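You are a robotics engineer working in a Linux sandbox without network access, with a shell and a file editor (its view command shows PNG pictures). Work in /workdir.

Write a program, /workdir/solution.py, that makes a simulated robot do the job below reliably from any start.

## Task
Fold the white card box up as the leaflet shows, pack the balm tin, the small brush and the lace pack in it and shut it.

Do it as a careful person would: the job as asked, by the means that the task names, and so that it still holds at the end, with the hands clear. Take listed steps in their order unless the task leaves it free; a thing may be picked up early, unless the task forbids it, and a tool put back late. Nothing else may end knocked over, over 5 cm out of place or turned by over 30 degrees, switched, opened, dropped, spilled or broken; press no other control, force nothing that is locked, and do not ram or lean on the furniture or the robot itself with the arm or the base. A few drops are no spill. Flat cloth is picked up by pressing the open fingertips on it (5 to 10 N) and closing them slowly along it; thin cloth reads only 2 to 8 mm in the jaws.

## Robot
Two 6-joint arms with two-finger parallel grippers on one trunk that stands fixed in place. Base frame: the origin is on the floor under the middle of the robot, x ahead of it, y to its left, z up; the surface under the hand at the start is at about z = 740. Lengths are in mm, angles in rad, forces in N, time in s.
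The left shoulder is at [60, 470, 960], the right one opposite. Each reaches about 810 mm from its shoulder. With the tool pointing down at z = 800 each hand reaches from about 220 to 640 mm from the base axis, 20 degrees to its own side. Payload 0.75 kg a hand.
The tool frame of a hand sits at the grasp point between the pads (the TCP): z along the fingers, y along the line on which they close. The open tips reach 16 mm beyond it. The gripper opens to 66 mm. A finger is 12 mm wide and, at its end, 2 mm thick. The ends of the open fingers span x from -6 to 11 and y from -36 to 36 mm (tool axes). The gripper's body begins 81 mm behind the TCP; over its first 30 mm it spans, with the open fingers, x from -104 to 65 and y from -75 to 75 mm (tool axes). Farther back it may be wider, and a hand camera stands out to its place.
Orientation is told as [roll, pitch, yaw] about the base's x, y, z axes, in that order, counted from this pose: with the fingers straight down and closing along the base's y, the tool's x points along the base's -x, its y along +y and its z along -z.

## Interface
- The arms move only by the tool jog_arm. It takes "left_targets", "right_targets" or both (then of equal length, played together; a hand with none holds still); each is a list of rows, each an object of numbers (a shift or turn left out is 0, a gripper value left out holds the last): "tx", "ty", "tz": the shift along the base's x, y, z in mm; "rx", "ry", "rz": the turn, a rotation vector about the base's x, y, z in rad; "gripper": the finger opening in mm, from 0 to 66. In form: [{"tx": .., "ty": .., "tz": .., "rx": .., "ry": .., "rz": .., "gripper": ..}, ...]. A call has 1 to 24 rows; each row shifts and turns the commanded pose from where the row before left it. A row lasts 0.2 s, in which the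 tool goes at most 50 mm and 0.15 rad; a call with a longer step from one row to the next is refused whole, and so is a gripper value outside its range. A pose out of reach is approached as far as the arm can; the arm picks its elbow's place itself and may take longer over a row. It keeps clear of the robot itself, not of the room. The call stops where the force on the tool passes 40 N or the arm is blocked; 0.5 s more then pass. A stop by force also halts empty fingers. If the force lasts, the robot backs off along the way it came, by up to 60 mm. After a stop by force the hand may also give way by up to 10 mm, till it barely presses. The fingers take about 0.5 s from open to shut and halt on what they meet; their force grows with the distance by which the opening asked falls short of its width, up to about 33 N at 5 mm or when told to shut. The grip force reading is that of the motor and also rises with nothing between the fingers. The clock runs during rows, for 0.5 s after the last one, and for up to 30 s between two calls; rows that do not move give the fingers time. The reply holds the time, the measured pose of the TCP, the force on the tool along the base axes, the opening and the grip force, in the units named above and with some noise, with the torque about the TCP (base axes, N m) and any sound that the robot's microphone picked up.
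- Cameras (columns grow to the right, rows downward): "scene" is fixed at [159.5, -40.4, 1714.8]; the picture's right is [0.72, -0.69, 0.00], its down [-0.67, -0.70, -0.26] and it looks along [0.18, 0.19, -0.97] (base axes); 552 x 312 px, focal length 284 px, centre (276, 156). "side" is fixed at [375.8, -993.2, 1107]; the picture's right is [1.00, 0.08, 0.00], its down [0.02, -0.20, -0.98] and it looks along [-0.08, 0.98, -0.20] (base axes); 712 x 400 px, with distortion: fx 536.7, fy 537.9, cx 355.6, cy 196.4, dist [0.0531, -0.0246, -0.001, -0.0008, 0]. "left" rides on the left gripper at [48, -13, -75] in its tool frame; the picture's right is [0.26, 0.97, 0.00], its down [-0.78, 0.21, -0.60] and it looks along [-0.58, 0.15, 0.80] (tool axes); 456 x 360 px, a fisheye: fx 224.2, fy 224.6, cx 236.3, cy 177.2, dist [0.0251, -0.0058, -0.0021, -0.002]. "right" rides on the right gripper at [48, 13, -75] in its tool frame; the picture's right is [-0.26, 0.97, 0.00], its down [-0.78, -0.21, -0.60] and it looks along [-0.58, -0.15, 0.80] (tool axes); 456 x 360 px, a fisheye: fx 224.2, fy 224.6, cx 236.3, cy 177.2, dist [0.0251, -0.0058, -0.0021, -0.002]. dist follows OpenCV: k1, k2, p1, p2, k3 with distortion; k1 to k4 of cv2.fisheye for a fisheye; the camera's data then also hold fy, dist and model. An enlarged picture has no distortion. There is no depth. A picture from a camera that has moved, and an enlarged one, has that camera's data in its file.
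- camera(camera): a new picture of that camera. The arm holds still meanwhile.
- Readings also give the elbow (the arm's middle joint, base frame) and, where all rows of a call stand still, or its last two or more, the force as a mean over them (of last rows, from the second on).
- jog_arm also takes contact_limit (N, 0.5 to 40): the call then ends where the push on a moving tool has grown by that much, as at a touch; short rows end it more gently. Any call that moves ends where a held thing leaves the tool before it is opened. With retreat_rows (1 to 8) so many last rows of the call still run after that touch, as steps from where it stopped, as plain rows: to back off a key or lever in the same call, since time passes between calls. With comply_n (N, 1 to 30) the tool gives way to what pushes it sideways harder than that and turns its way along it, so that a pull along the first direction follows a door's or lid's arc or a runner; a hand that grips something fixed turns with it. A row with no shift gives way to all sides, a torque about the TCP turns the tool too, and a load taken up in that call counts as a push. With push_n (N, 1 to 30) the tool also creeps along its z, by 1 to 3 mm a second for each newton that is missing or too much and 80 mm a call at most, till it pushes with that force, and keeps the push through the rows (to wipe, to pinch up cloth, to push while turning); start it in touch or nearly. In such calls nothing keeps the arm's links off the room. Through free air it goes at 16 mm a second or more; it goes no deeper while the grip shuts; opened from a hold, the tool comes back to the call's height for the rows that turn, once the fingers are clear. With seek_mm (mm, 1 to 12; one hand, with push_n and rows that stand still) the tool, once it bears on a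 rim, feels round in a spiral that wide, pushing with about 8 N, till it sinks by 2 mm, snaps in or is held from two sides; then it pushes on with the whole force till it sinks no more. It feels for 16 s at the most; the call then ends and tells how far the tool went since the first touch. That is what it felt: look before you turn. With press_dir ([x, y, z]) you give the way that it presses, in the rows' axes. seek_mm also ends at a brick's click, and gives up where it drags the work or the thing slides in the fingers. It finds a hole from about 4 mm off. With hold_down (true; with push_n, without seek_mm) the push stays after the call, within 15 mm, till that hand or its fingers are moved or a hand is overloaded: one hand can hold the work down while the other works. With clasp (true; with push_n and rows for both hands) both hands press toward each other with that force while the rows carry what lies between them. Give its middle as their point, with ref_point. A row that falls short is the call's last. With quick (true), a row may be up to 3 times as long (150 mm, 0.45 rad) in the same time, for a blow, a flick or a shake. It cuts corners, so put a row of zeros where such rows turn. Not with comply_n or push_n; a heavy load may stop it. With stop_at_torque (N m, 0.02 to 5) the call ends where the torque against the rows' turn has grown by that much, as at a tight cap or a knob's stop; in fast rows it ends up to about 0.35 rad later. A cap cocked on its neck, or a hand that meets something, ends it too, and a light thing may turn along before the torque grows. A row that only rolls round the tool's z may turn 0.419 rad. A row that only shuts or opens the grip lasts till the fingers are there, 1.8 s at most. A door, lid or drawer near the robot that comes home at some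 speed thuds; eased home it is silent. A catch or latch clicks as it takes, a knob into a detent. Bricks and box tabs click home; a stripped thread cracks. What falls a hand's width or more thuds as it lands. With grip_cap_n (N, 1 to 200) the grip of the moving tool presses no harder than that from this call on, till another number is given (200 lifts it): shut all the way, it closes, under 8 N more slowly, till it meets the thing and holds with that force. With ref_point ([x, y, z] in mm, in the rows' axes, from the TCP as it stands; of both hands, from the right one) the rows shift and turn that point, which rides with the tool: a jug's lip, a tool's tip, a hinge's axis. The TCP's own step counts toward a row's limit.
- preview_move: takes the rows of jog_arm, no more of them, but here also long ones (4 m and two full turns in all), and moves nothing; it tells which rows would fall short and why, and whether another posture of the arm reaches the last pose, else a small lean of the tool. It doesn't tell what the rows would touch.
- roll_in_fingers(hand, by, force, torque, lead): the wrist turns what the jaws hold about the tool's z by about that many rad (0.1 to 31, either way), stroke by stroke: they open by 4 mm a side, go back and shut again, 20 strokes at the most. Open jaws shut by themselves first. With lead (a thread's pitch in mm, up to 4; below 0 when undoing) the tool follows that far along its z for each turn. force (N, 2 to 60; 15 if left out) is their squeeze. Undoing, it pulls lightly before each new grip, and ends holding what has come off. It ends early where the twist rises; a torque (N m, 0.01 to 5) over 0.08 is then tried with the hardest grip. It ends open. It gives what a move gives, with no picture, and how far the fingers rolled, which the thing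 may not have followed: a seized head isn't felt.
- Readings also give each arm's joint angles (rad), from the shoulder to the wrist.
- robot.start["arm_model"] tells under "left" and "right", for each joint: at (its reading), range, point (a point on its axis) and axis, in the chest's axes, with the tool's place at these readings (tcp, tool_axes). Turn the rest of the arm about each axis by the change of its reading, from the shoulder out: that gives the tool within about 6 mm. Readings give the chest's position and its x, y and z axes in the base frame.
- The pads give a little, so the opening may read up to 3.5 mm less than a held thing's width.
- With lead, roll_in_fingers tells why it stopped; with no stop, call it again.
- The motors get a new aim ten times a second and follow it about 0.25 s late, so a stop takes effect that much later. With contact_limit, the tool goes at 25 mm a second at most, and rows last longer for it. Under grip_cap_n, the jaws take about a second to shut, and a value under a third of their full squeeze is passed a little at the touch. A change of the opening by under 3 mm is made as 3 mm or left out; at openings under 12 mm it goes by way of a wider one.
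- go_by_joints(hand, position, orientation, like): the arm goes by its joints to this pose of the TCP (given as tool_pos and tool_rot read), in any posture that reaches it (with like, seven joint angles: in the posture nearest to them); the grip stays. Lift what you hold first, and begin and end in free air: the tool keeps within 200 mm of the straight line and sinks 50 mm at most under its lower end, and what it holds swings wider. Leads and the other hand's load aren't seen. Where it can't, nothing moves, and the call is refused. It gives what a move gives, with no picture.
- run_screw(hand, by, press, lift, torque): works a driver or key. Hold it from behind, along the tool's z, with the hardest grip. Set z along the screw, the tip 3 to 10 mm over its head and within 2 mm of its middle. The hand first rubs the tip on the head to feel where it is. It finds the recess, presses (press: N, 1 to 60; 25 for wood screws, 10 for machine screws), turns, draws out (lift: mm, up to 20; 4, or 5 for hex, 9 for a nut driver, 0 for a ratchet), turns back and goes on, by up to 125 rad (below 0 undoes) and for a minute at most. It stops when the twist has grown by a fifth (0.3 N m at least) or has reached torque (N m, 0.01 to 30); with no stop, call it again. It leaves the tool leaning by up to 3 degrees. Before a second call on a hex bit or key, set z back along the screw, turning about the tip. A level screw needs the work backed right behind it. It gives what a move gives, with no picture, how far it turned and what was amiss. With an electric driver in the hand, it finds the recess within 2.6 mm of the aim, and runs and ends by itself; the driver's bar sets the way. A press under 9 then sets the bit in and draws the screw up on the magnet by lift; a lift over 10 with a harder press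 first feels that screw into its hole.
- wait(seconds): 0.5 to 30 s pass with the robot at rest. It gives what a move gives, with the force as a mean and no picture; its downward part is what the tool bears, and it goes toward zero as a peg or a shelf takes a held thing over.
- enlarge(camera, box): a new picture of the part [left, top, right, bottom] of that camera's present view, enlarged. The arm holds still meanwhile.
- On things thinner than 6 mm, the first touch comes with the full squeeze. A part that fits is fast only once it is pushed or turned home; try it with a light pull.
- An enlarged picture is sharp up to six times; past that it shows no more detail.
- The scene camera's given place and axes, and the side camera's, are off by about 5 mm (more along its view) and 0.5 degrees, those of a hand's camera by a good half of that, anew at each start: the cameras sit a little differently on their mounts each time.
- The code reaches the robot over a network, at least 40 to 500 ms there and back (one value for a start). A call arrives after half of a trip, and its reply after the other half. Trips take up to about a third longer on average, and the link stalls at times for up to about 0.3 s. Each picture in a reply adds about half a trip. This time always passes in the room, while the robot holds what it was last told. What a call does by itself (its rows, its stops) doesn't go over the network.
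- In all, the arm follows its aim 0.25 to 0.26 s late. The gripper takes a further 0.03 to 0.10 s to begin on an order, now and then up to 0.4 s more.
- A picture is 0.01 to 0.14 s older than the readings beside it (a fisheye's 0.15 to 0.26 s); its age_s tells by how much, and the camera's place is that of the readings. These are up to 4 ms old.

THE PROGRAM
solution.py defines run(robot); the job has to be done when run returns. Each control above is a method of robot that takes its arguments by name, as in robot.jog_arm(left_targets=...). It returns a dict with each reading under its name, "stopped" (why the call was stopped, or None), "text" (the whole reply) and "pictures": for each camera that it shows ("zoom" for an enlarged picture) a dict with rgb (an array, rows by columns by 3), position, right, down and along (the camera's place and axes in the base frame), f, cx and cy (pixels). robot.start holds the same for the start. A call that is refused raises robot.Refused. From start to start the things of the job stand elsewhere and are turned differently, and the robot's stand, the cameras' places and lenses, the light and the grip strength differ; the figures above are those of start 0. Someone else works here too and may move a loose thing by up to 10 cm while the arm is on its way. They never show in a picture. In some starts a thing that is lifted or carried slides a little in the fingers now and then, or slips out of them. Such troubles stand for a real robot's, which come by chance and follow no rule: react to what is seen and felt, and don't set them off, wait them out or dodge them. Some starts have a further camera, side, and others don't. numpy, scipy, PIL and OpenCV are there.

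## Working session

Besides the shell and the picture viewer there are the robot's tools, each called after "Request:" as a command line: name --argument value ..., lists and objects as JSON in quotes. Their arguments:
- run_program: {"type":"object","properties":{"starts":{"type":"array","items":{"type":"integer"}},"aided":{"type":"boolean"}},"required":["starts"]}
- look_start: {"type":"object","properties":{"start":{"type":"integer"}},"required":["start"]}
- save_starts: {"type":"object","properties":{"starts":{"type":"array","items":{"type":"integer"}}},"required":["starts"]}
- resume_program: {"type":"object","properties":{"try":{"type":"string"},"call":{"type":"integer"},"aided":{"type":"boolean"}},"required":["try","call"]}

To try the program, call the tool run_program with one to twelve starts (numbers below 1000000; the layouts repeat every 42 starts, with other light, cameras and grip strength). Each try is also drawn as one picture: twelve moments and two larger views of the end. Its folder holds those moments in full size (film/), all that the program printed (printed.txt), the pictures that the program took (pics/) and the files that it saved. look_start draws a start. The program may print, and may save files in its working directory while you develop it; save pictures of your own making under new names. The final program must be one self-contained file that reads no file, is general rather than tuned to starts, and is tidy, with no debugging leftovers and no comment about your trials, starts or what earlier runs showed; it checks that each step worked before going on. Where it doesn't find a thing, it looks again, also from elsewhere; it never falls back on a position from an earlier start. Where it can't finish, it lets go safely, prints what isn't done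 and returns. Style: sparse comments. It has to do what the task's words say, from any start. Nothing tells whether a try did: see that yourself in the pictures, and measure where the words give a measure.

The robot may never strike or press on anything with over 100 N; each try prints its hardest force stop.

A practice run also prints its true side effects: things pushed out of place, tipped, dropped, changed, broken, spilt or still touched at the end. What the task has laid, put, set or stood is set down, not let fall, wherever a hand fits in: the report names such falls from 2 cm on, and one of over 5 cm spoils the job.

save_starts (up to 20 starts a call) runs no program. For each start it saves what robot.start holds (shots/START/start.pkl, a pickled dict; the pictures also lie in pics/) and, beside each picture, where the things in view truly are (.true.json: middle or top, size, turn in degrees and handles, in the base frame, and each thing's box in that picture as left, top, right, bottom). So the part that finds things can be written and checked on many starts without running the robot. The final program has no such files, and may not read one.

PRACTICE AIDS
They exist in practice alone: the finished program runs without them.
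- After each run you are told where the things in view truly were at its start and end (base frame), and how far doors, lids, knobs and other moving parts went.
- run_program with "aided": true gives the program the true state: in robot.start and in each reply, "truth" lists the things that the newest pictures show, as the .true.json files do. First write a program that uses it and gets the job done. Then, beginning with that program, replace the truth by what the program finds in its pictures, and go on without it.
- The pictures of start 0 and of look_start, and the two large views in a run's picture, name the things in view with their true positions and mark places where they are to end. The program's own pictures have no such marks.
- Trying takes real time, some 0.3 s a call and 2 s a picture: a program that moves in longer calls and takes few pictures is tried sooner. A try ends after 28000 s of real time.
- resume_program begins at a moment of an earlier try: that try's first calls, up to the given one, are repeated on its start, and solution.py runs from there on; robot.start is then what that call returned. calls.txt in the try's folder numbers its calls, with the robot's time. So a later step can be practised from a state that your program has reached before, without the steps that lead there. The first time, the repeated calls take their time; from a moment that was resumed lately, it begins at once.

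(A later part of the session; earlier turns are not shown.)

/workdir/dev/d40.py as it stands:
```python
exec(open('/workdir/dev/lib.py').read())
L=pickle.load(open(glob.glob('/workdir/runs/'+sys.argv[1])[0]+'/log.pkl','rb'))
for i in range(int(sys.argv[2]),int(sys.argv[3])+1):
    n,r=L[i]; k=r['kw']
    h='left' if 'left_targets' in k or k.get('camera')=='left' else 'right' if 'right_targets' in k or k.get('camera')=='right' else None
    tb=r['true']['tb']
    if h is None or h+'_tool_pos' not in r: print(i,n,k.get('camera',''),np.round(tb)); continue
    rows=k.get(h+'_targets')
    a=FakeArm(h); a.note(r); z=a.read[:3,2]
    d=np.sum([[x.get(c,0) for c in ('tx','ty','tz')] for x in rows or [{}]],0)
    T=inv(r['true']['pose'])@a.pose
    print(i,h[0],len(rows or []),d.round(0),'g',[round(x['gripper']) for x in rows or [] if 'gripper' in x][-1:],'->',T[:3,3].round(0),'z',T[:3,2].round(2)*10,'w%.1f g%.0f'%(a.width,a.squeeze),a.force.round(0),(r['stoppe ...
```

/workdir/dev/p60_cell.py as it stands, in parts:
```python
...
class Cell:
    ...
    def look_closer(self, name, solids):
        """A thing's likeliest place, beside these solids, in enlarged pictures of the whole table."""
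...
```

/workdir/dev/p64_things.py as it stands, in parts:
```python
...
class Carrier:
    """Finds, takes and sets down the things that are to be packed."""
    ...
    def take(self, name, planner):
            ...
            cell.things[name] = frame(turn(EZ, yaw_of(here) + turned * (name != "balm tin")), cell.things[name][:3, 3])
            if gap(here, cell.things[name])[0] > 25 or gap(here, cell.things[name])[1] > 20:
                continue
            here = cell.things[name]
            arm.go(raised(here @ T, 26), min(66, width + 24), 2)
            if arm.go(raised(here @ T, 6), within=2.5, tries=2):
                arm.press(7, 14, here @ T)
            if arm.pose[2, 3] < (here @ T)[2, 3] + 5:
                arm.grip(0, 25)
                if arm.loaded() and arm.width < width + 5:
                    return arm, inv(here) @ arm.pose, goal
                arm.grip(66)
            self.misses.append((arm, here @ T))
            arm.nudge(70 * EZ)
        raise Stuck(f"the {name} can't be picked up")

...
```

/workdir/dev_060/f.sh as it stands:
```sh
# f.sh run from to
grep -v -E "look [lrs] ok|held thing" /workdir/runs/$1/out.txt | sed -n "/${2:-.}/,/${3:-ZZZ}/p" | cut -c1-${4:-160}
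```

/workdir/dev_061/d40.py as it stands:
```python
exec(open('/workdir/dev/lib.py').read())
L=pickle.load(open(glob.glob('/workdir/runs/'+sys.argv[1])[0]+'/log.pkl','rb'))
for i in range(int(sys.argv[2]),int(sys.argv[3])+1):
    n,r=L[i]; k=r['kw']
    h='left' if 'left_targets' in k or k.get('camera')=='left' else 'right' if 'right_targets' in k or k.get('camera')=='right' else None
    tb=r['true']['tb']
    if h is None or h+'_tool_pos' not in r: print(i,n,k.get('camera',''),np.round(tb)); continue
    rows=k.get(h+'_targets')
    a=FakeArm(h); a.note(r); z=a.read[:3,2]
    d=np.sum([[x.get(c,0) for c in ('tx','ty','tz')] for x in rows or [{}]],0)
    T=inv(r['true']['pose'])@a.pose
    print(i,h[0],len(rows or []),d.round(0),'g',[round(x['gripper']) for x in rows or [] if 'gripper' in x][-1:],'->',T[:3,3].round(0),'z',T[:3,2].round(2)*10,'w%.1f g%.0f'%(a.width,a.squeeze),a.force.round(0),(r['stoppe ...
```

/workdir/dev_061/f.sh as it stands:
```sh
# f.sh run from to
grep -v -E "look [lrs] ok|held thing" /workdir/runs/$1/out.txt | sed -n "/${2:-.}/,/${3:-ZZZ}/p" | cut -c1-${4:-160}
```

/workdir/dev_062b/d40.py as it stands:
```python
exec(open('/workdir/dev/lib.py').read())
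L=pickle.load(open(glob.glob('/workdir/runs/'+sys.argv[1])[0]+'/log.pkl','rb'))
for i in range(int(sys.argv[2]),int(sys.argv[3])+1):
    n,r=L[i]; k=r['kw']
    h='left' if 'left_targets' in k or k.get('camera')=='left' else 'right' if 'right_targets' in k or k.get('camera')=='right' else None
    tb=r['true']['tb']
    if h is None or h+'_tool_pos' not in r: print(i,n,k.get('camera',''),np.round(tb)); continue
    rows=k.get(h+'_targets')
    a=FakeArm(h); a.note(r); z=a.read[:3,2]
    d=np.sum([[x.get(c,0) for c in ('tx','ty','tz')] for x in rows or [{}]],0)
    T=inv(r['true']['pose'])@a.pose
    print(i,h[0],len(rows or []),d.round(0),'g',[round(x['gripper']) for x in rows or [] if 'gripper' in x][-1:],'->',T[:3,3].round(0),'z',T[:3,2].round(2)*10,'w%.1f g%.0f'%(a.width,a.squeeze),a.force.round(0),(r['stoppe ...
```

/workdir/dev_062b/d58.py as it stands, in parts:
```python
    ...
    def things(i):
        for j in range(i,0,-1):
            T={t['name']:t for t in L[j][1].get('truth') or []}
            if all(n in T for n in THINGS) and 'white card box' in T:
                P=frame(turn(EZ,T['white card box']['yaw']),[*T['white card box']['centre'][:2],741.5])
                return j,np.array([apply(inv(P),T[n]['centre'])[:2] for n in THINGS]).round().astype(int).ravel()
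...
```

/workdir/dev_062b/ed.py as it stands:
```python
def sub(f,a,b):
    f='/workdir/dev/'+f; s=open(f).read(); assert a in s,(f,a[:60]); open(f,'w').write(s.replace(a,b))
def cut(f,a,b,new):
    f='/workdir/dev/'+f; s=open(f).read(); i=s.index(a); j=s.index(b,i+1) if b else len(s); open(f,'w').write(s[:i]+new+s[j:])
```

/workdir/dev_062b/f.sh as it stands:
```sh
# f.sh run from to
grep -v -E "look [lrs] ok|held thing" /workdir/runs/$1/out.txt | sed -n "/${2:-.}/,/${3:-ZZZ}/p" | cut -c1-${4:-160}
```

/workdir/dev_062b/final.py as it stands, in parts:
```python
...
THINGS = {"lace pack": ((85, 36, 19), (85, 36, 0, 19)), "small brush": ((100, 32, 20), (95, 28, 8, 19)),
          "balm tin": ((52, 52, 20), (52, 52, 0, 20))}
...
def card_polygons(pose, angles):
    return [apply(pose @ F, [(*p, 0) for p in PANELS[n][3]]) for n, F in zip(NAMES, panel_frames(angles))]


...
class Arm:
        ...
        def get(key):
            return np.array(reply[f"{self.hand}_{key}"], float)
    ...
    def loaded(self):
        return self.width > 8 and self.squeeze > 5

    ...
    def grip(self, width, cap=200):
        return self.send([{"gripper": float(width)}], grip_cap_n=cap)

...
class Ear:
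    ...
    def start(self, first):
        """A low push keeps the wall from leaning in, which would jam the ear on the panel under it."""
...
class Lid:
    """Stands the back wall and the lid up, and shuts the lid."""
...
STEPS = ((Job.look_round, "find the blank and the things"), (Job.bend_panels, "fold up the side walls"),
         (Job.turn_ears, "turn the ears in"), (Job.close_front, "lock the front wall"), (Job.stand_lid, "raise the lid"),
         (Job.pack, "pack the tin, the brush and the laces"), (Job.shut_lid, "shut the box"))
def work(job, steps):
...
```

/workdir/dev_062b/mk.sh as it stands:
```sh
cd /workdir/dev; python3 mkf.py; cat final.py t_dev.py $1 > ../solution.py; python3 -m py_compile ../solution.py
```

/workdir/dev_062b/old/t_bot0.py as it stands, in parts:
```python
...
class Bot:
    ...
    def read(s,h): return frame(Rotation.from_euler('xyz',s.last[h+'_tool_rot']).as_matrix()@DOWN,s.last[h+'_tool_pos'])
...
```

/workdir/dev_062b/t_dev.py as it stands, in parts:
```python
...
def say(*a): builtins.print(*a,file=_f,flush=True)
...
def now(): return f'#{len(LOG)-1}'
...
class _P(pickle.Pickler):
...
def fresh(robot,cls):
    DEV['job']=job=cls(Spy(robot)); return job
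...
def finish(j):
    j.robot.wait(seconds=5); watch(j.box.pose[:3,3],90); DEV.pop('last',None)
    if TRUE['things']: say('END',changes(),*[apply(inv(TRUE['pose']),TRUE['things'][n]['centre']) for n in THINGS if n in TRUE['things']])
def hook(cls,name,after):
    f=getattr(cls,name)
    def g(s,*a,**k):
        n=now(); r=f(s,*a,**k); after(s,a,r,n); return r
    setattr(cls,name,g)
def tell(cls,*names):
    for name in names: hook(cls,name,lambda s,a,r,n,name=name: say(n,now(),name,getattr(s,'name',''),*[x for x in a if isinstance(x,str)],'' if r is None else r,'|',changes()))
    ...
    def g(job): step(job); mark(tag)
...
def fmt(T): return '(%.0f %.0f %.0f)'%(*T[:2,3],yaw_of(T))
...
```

```bash
cd /workdir/dev; for r in 42 52 54 59 66 68 75 76 79 80; do echo "=== $r"; grep -E "STOP|BAD|False|spot|TEXT.*thud|seen_by|STUCK" /workdir/runs/062_start$r/out.txt | cut -c1-110 | head -14; grep MARK /workdir/runs/062_start$r/out.txt | grep -E "cal|bent|ears|front|stood|packed|shut" | awk '{printf "%s:%s ",$2,$3}'; echo; done
```

```text
=== 42
#446 STOP 6 (left hand): the force on the tool 
#473 STOP 2 (left hand): the held thing left th
#577 STOP 2 (left hand): the force on the tool 
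#676 STOP 1 (left hand): the force on the tool 
#699 STOP 2 (left hand): the held thing left th
#948 STOP 2 (left hand): the held thing left th
#1325 look r BAD 41/100 err -1 5 -1
#1445 look l BAD 7/159 err 8 -13 0 inner 60/52?1
#1500 look r BAD 15/179 err 4 -7 0 inner 29/52?3
#1519 look l BAD 43/117 err -4 -4 0 inner 29/52?2
#1553 look r BAD 113/195 err 5 7 0
#1571 look l BAD 98/170 err -4 -5 -0
#1625 look r BAD 47/207 err 0 4 0
#1715 look r BAD 73/127 err -3 4 -1
cal:48 bent:1282 ears:1673 front:1794 stood:1840 packed:1984 shut:2060 
=== 52
#113 STOP 1 (right hand): the force on the tool
#113 #115 bring r False dz 73
#92 #116 carry balm tin False (array([ -89., -263.,    8.]), -70, 0) |  | 388 174 741 35 0
#140 STOP 1 (right hand): the force on the tool
#140 #142 bring r False dz 72
#120 #143 carry balm tin False (array([ -96., -268.,    8.]), -71, 0) |  | 388 174 741 35 0
#291 STOP 1 (left hand): the held thing left th
#293 STOP 1 (left hand): the held thing left th
#295 STOP 1 (left hand): the held thing left th
#546 STOP 1 (left hand): the held thing left th
#604 STOP 1 (left hand): the held thing left th
#738 STOP 1 (left hand): the force on the tool 
#763 STOP 1 (left hand): the force on the tool 
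#926 STOP 1 (left hand): the held thing left th
cal:48 bent:1155 ears:1415 front:1523 stood:1568 packed:1730 shut:1802 
=== 54
#180 STOP 1 (left hand): the force on the tool 
#206 STOP 1 (left hand): the force on the tool 
#250 STOP 1 (left hand): the held thing left th
#278 STOP 9 (left hand): the force on the tool 
#403 STOP 1 (left hand): the held thing left th
#406 STOP 1 (left hand): the held thing left th
#459 STOP 1 (left hand): the held thing left th
#536 STOP 1 (left hand): the force on the tool 
#647 STOP 1 (left hand): the force on the tool 
#684 STOP 1 (left hand): the force on the tool 
#832 STOP 1 (left hand): the held thing left th
#834 STOP 1 (left hand): the held thing left th
#934 STOP 1 (left hand): the force on the tool 
#1238 STOP 2 (left hand): the force on the tool 
cal:48 bent:1356 ears:1611 front:1722 stood:1765 packed:1915 shut:1992 
=== 59
#253 STOP 1 (left hand): the held thing left th
#280 STOP 1 (left hand): the held thing left th
#481 STOP 2 (left hand): the held thing left th
#509 STOP 2 (left hand): the held thing left th
#539 STOP 2 (left hand): the held thing left th
#571 STOP 1 (left hand): the force on the tool 
#896 STOP 1 (left hand): the held thing left th
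#968 STOP 1 (left hand): the held thing left th
#1243 look r BAD 78/135 err -6 7 -1
#1284 look l BAD 70/186 err 5 -5 -0
#1355 look r BAD 23/195 err 2 -3 0
#1445 look l BAD 138/247 err -2 1 -0 sideR 70/80?4
#1445 look l BAD 137/247 err -2 1 -0 sideR 70/80?4
#1568 STOP 3 (right hand): the held thing left t
cal:48 bent:1202 ears:1499 front:1625 stood:1671 packed:1864 shut:1936 
=== 66
#55 spot lace  r 50 q0.26 (465 -157 104) err 84 -27
#58 spot lace  s 40 q0.23 (465 -157 104) err 84 -27
#333 STOP 1 (left hand): the held thing left th
#491 STOP 2 (left hand): the held thing left th
#554 STOP 6 (left hand): the force on the tool 
#576 STOP 2 (left hand): the held thing left th
#605 STOP 6 (left hand): the force on the tool 
#1097 STOP 2 (left hand): the held thing left th
#1361 look r BAD 43/124 err -7 9 -1
#1402 look l BAD 0/157 err 8 -13 -0
#1423 look r BAD 39/82 err -6 6 -1
#1462 look r BAD 1/184 err 8 -15 -0
#1626 STOP 2 (right hand): the held thing left t
#1627 STOP 1 (right hand): the held thing left t
cal:48 bent:1316 ears:1565 front:1686 stood:1734 packed:1874 shut:1953 
=== 68
#286 STOP 1 (left hand): the held thing left th
#287 STOP 1 (left hand): the held thing left th
#288 STOP 1 (left hand): the held thing left th
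#289 STOP 1 (left hand): the held thing left th
#314 STOP 2 (left hand): the held thing left th
#345 STOP 8 (left hand): the force on the tool 
#553 STOP 2 (left hand): the held thing left th
#714 STOP 2 (left hand): the force on the tool 
#888 STOP 1 (left hand): the force on the tool 
#917 STOP 1 (left hand): the force on the tool 
#940 STOP 1 (left hand): the force on the tool 
#964 STOP 1 (left hand): the force on the tool 
#1285 look r BAD 42/126 err 0 12 -0
#1323 look l BAD 49/166 err 9 -13 0
cal:48 bent:1238 ears:1494 front:1621 stood:1671 packed:1816 shut:1896 
=== 75
#533 STOP 3 (left hand): the held thing left th
#553 STOP 1 (left hand): the force on the tool 
#726 STOP 1 (left hand): the held thing left th
#888 STOP 2 (left hand): the held thing left th
#915 STOP 1 (left hand): the held thing left th
#1103 STOP 2 (left hand): the held thing left th
#1180 look r BAD 75/137 err -4 3 -1
#1222 look l BAD 57/141 err 7 -5 1
#1276 look r BAD 0/163 err 5 -4 -0
#1462 STOP 3 (right hand): the held thing left t
#1799 look r BAD 61/269 err 3 -4 -0 top 79/88?1 inner 100/91?1 lid 48/90?6 flap 60/89?10 fearR 80/90?3 fearL 3
cal:48 bent:1141 ears:1393 front:1522 stood:1570 packed:1728 shut:1802 
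=== 76
#386 STOP 1 (left hand): the held thing left th
#552 STOP 1 (left hand): the force on the tool 
#828 STOP 2 (left hand): the force on the tool 
#936 STOP 2 (left hand): the force on the tool 
#1299 look r BAD 2/183 err 5 -7 -1
#1479 STOP 1 (right hand): the held thing left t
#1484 STOP 1 (right hand): the held thing left t
cal:48 bent:1170 ears:1423 front:1530 stood:1577 packed:1717 shut:1794 
=== 79
#342 STOP 2 (left hand): the force on the tool 
#347 STOP 1 (left hand): the held thing left th
#348 STOP 1 (left hand): the held thing left th
#404 STOP 2 (left hand): the held thing left th
#430 STOP 2 (left hand): the held thing left th
#447 STOP 16 (left hand): the force on the tool
#449 STOP 2 (left hand): the force on the tool 
#453 look l BAD 51/119 err 43 9 2 sideR 81/57?3
#453 look l BAD 57/122 err 43 9 2 sideR 81/57?3
#456 look s BAD 94/397 err 43 9 2 sideR 81/57?3
#573 STOP 1 (left hand): the held thing left th
#614 STOP 1 (left hand): the force on the tool 
#765 STOP 1 (left hand): the force on the tool 
#850 STOP 2 (left hand): the force on the tool 
cal:48 bent:1228 ears:1469 front:1623 stood:1671 packed:1837 shut:1912 
=== 80
#241 STOP 1 (left hand): the force on the tool 
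#345 STOP 1 (left hand): the held thing left th
#413 STOP 1 (left hand): the force on the tool 
#856 STOP 2 (left hand): the force on the tool 
#883 STOP 2 (left hand): the force on the tool 
#1231 look r BAD 68/141 err -10 6 -1
#1271 look l BAD 3/151 err 0 -10 0
#1290 look r BAD 1/141 err -8 6 -1
#1326 look r BAD 1/217 err 2 -9 -1
#1489 look r BAD 69/144 err -9 2 -1
#1518 STOP 1 (right hand): the held thing left t
#1519 STOP 1 (right hand): the held thing left t
#1523 STOP 1 (right hand): the held thing left t
#1526 STOP 1 (right hand): the held thing left t
cal:48 bent:1187 ears:1446 front:1694 stood:1738 packed:1871 shut:1947 
```

```bash
cd /workdir/dev; python3 d40.py 062_start52 96 118 | cut -c1-170; python3 d40.py 062_start52 132 143 | cut -c1-170; sh f.sh 062_start52 "#120 #143" "sideL" | head; python3 d40.py 062_start79 436 452 | cut -c1-170
```

```text
96 wait  [388. 174. 741.  35.   0.]
97 camera right [388. 174. 741.  35.   0.]
98 r 2 [ -1.  -6. -46.] g [66] -> [ -92. -259.   29.] z [ 2.  -1.8 -9.6] w65.9 g0 [2. 1. 3.]  [388. 174. 741.  35.   0.]
99 r 1 [ 3. -1. -2.] g [66] -> [ -93. -262.   25.] z [ 2.  -1.9 -9.6] w65.9 g0 [-5. -6.  2.]  [388. 174. 741.  35.   0.]
100 r 1 [1. 2. 3.] g [66] -> [ -92. -262.   24.] z [ 2.  -1.9 -9.6] w65.9 g0 [-3. -2.  1.]  [388. 174. 741.  35.   0.]
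101 r 1 [0. 1. 3.] g [66] -> [ -91. -262.   25.] z [ 2.  -1.8 -9.6] w65.9 g0 [-5. -6. -0.]  [388. 174. 741.  35.   0.]
102 r 1 [ -0.   1. -18.] g [] -> [ -91. -261.   12.] z [ 2.  -1.8 -9.6] w65.9 g0 [-6. -8.  2.]  [388. 174. 741.  35.   0.]
103 r 1 [ 0. -0. -5.] g [] -> [ -88. -262.    9.] z [ 2.1 -1.8 -9.6] w65.9 g0 [-2. -3.  3.]  [388. 174. 741.  35.   0.]
104 r 1 [-1. -1. -1.] g [] -> [ -88. -262.    8.] z [ 2.1 -1.8 -9.6] w65.9 g0 [-1. -1.  2.]  [388. 174. 741.  35.   0.]
105 r 1 [-1. -1. -1.] g [] -> [ -89. -262.    6.] z [ 2.1 -1.8 -9.6] w65.9 g0 [3. 3. 2.]  [388. 174. 741.  35.   0.]
106 r 1 [-1. -0. -2.] g [] -> [ -89. -262.    5.] z [ 2.2 -1.8 -9.6] w65.9 g0 [2. 2. 2.]  [388. 174. 741.  35.   0.]
107 r 1 [-1. -0. -1.] g [] -> [ -90. -262.    4.] z [ 2.2 -1.8 -9.6] w65.9 g0 [1. 1. 3.]  [388. 174. 741.  35.   0.]
108 r 1 [-0. -0. -1.] g [] -> [ -90. -261.    3.] z [ 2.2 -1.8 -9.6] w65.9 g0 [1. 1. 3.]  [388. 174. 741.  35.   0.]
109 r 1 [-0. -0. -1.] g [] -> [ -91. -260.    2.] z [ 2.2 -1.8 -9.6] w65.9 g0 [1. 1. 3.]  [388. 174. 741.  35.   0.]
110 r 1 [ 0. -0. -1.] g [] -> [ -91. -260.    1.] z [ 2.2 -1.8 -9.6] w65.9 g0 [2. 4. 6.]  [388. 174. 741.  35.   0.]
111 r 1 [ 0. -0. -1.] g [] -> [ -91. -260.    1.] z [ 2.2 -1.8 -9.6] w65.9 g0 [1. 2. 7.]  [388. 174. 741.  35.   0.]
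112 r 1 [ 0. -0. -1.] g [] -> [ -91. -260.    1.] z [ 2.2 -1.8 -9.6] w65.9 g0 [-0.  1. 10.]  [388. 174. 741.  35.   0.]
113 r 1 [0 0 0] g [0] -> [ -92. -265.    1.] z [ 2.1 -1.9 -9.6] w49.7 g22 [1. 2. 4.] nd): the force on the tool passed  [388. 174. 741.  35.   0.]
114 r 2 [ 0. -0. 73.] g [] -> [ -95. -265.   60.] z [ 1.8 -2.  -9.6] w50.8 g2 [ 1.  0. -5.]  [388. 174. 741.  35.   0.]
115 r 1 [ 2.  2. 13.] g [] -> [ -91. -264.   74.] z [ 2.1 -1.9 -9.6] w50.8 g2 [ 2.  3. -5.]  [388. 174. 741.  35.   0.]
116 r 2 [ 0. -0. 40.] g [66] -> [ -90. -264.  113.] z [ 2.1 -1.9 -9.6] w65.6 g0 [ 1. -0. -6.]  [388. 174. 741.  35.   0.]
117 r 24 [-138. -287.  198.] g [] -> [-368. -416.  330.] z [-0.3 -1.2 -9.9] w65.6 g0 [5. 2. 2.]  [388. 174. 741.  35.   0.]
118 r 6 [-44. -91.  49.] g [] -> [-458. -463.  376.] z [ -0.7  -0.3 -10. ] w65.6 g0 [-0. -1. -4.]  [388. 174. 741.  35.   0.]
132 r 1 [-1. -0. -1.] g [] -> [ -84. -263.    5.] z [ 2.1 -1.8 -9.6] w65.6 g0 [-3. -3.  4.]  [388. 174. 741.  35.   0.]
133 r 1 [-1. -1. -1.] g [] -> [ -83. -263.    5.] z [ 2.2 -1.8 -9.6] w65.6 g0 [ 0. -0.  3.]  [388. 174. 741.  35.   0.]
134 r 1 [-1. -1. -1.] g [] -> [ -86. -263.    2.] z [ 2.1 -1.8 -9.6] w65.6 g0 [3. 3. 2.]  [388. 174. 741.  35.   0.]
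135 r 1 [-0.  0. -2.] g [] -> [ -86. -263.    1.] z [ 2.1 -1.8 -9.6] w65.6 g0 [1. 2. 2.]  [388. 174. 741.  35.   0.]
136 r 1 [-0.  0. -2.] g [] -> [ -85. -263.    1.] z [ 2.1 -1.8 -9.6] w65.6 g0 [1. 0. 3.]  [388. 174. 741.  35.   0.]
137 r 1 [-1. -0. -1.] g [] -> [ -85. -263.    1.] z [ 2.2 -1.8 -9.6] w65.6 g0 [1. 1. 3.]  [388. 174. 741.  35.   0.]
138 r 1 [-1. -0. -1.] g [] -> [ -85. -263.    1.] z [ 2.2 -1.8 -9.6] w65.9 g0 [1. 3. 5.]  [388. 174. 741.  35.   0.]
139 r 1 [-1. -0. -1.] g [] -> [ -85. -263.    1.] z [ 2.2 -1.9 -9.6] w65.9 g0 [2. 5. 9.]  [388. 174. 741.  35.   0.]
140 r 1 [0 0 0] g [0] -> [ -87. -267.    1.] z [ 2.1 -1.9 -9.6] w49.7 g22 [0. 1. 3.] nd): the force on the tool passed  [388. 174. 741.  35.   0.]
141 r 2 [ 0. -0. 73.] g [] -> [ -90. -267.   59.] z [ 1.9 -2.  -9.6] w50.8 g2 [-0.  1. -5.]  [388. 174. 741.  35.   0.]
142 r 1 [ 2.  1. 14.] g [] -> [ -87. -267.   73.] z [ 2.  -1.9 -9.6] w50.8 g3 [ 1. -0. -6.]  [388. 174. 741.  35.   0.]
143 r 2 [ 0. -0. 40.] g [66] -> [ -86. -267.  114.] z [ 2.  -2.  -9.6] w65.6 g0 [ 3.  1. -4.]  [388. 174. 741.  35.   0.]
#120 #143 carry balm tin False (array([ -96., -268.,    8.]), -71, 0) |  | 388 174 741 35 0
#164 #181 bring r True dz 0
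#147 #183 carry balm tin True (array([-390., -313.,    8.]), 116, 0) |  | 388 174 741 35 0
#186 #209 shift (440 300 35) |  | 434 306 742 40 0
#301 #315 shift (440 285 9) | sideL=60 | 438 290 742 11 0
436 l 1 [-5.  3. -3.] g [66] -> [ 41.  66. 102.] z [ -0.4   0.3 -10. ] w65.6 g0 [ 6. -5. -1.]  [357. 218. 741.  -4.   0.]
437 wait  [357. 218. 741.  -4.   0.]
438 camera left [357. 218. 741.  -4.   0.]
439 l 2 [ 48. -50.  -3.] g [34] -> [ 93.  21. 105.] z [ -0.2   0.2 -10. ] w34.0 g0 [-6.  4.  0.]  [357. 218. 741.  -4.   0.]
440 wait  [357. 218. 741.  -4.   0.]
441 camera left [357. 218. 741.  -4.   0.]
442 l 2 [  8.  -2. -46.] g [] -> [98. 18. 60.] z [ -0.3   0.3 -10. ] w34.0 g0 [-7.  5.  1.]  [357. 218. 741.  -4.   0.]
443 l 1 [ 3.  1. -1.] g [] -> [101.  20.  58.] z [ -0.4   0.3 -10. ] w34.0 g0 [-8.  5.  0.]  [357. 218. 741.  -4.   0.]
444 l 1 [ -8.   0. -33.] g [] -> [99. 21. 27.] z [ -0.3   0.3 -10. ] w34.0 g0 [ 1. -1.  3.]  [357. 218. 741.  -4.   0.]
445 l 1 [-6. -1. -2.] g [] -> [92. 19. 22.] z [ -0.3   0.3 -10. ] w34.0 g0 [ 3. -2.  2.]  [357. 218. 741.  -4.   0.]
446 l 1 [0 0 0] g [0] -> [93. 19. 22.] z [ -0.4   0.3 -10. ] w1.9 g29 [-1. -0.  5.]  [356. 219. 741.  -5.   0.]
447 l 16 [104.  76.   2.] g [] -> [113.  17.  19.] z [-1.3  0.3 -9.9] w13.8 g22 [2. 1. 7.] nd): the force on the tool passed  [395. 245. 741.   0.   0.]
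448 l 2 [44. 44.  6.] g [] -> [120.  16.  15.] z [-1.1  0.2 -9.9] w18.6 g27 [-35.   1.  10.]  [395. 245. 741.   0.   0.]
449 l 2 [38. 45.  9.] g [] -> [120.  19.  21.] z [ -0.8   0.2 -10. ] w14.3 g20 [ 8. -0.  7.] d): the force on the tool passed i [413. 261. 742.  -2.   0.]
450 l 1 [0 0 0] g [34] -> [115.  16.  19.] z [ -1.    0.1 -10. ] w34.0 g0 [ 2. -1.  2.]  [405. 250. 742.  -3.   0.]
451 l 2 [-0.  0. 75.] g [] -> [110.  18.  75.] z [-1.3  0.2 -9.9] w34.0 g0 [ 0. -0. -4.]  [405. 250. 742.  -3.   0.]
452 wait  [405. 250. 742.  -3.   0.]
```

```bash
cd /workdir/dev; python3 - <<'E'
exec(open('/workdir/dev/ed.py').read())
sub('p64_things.py','''                arm.grip(0, 25)
                if arm.loaded()''','''                if not arm.grip(0, 25):
                    arm.grip(0, 25)
                if arm.loaded()''')
E
cat > e4.py <<'E'
tell(Lid,'roll_off_wall'); tell(Job,'repack')
@guarded
def run(robot):
    j=fresh(robot,Job); DEV['cam']='scene'; h=int(abs(robot.start['left_tool_pos'][0])*10)
    def closer(s,a,r,n):
        name=list(THINGS)[h%3]; P=s.look_closer(name,card_polygons(s.box.pose,s.box.angles)); DEV.pop('q',0)
        say(now(),'closer',name,fmt(P),fmt(s.things[name]))
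    hook(Cell,'chart',closer)
    if h%4==0:
        say('FORCED'); f=Lid.roll_off_wall; g=Carrier.is_packed
        def once(s,pin):
            Lid.roll_off_wall=f; f(s,pin); DEV['off']=2; return False
        def off(s,name,slack=0.0):
            if name=='balm tin' and DEV.get('off',0)>0: DEV['off']-=1; return False
            return g(s,name,slack)
        Lid.roll_off_wall=once; Carrier.is_packed=off
    work(j,STEPS); finish(j)
E
sh mk.sh e4.py; python3 chk.py final.py; awk 'length>130' final.py | wc -l
```

```text
unused top ['run']
unused methods []
unused attrs set()
[]
blank runs []
0
```

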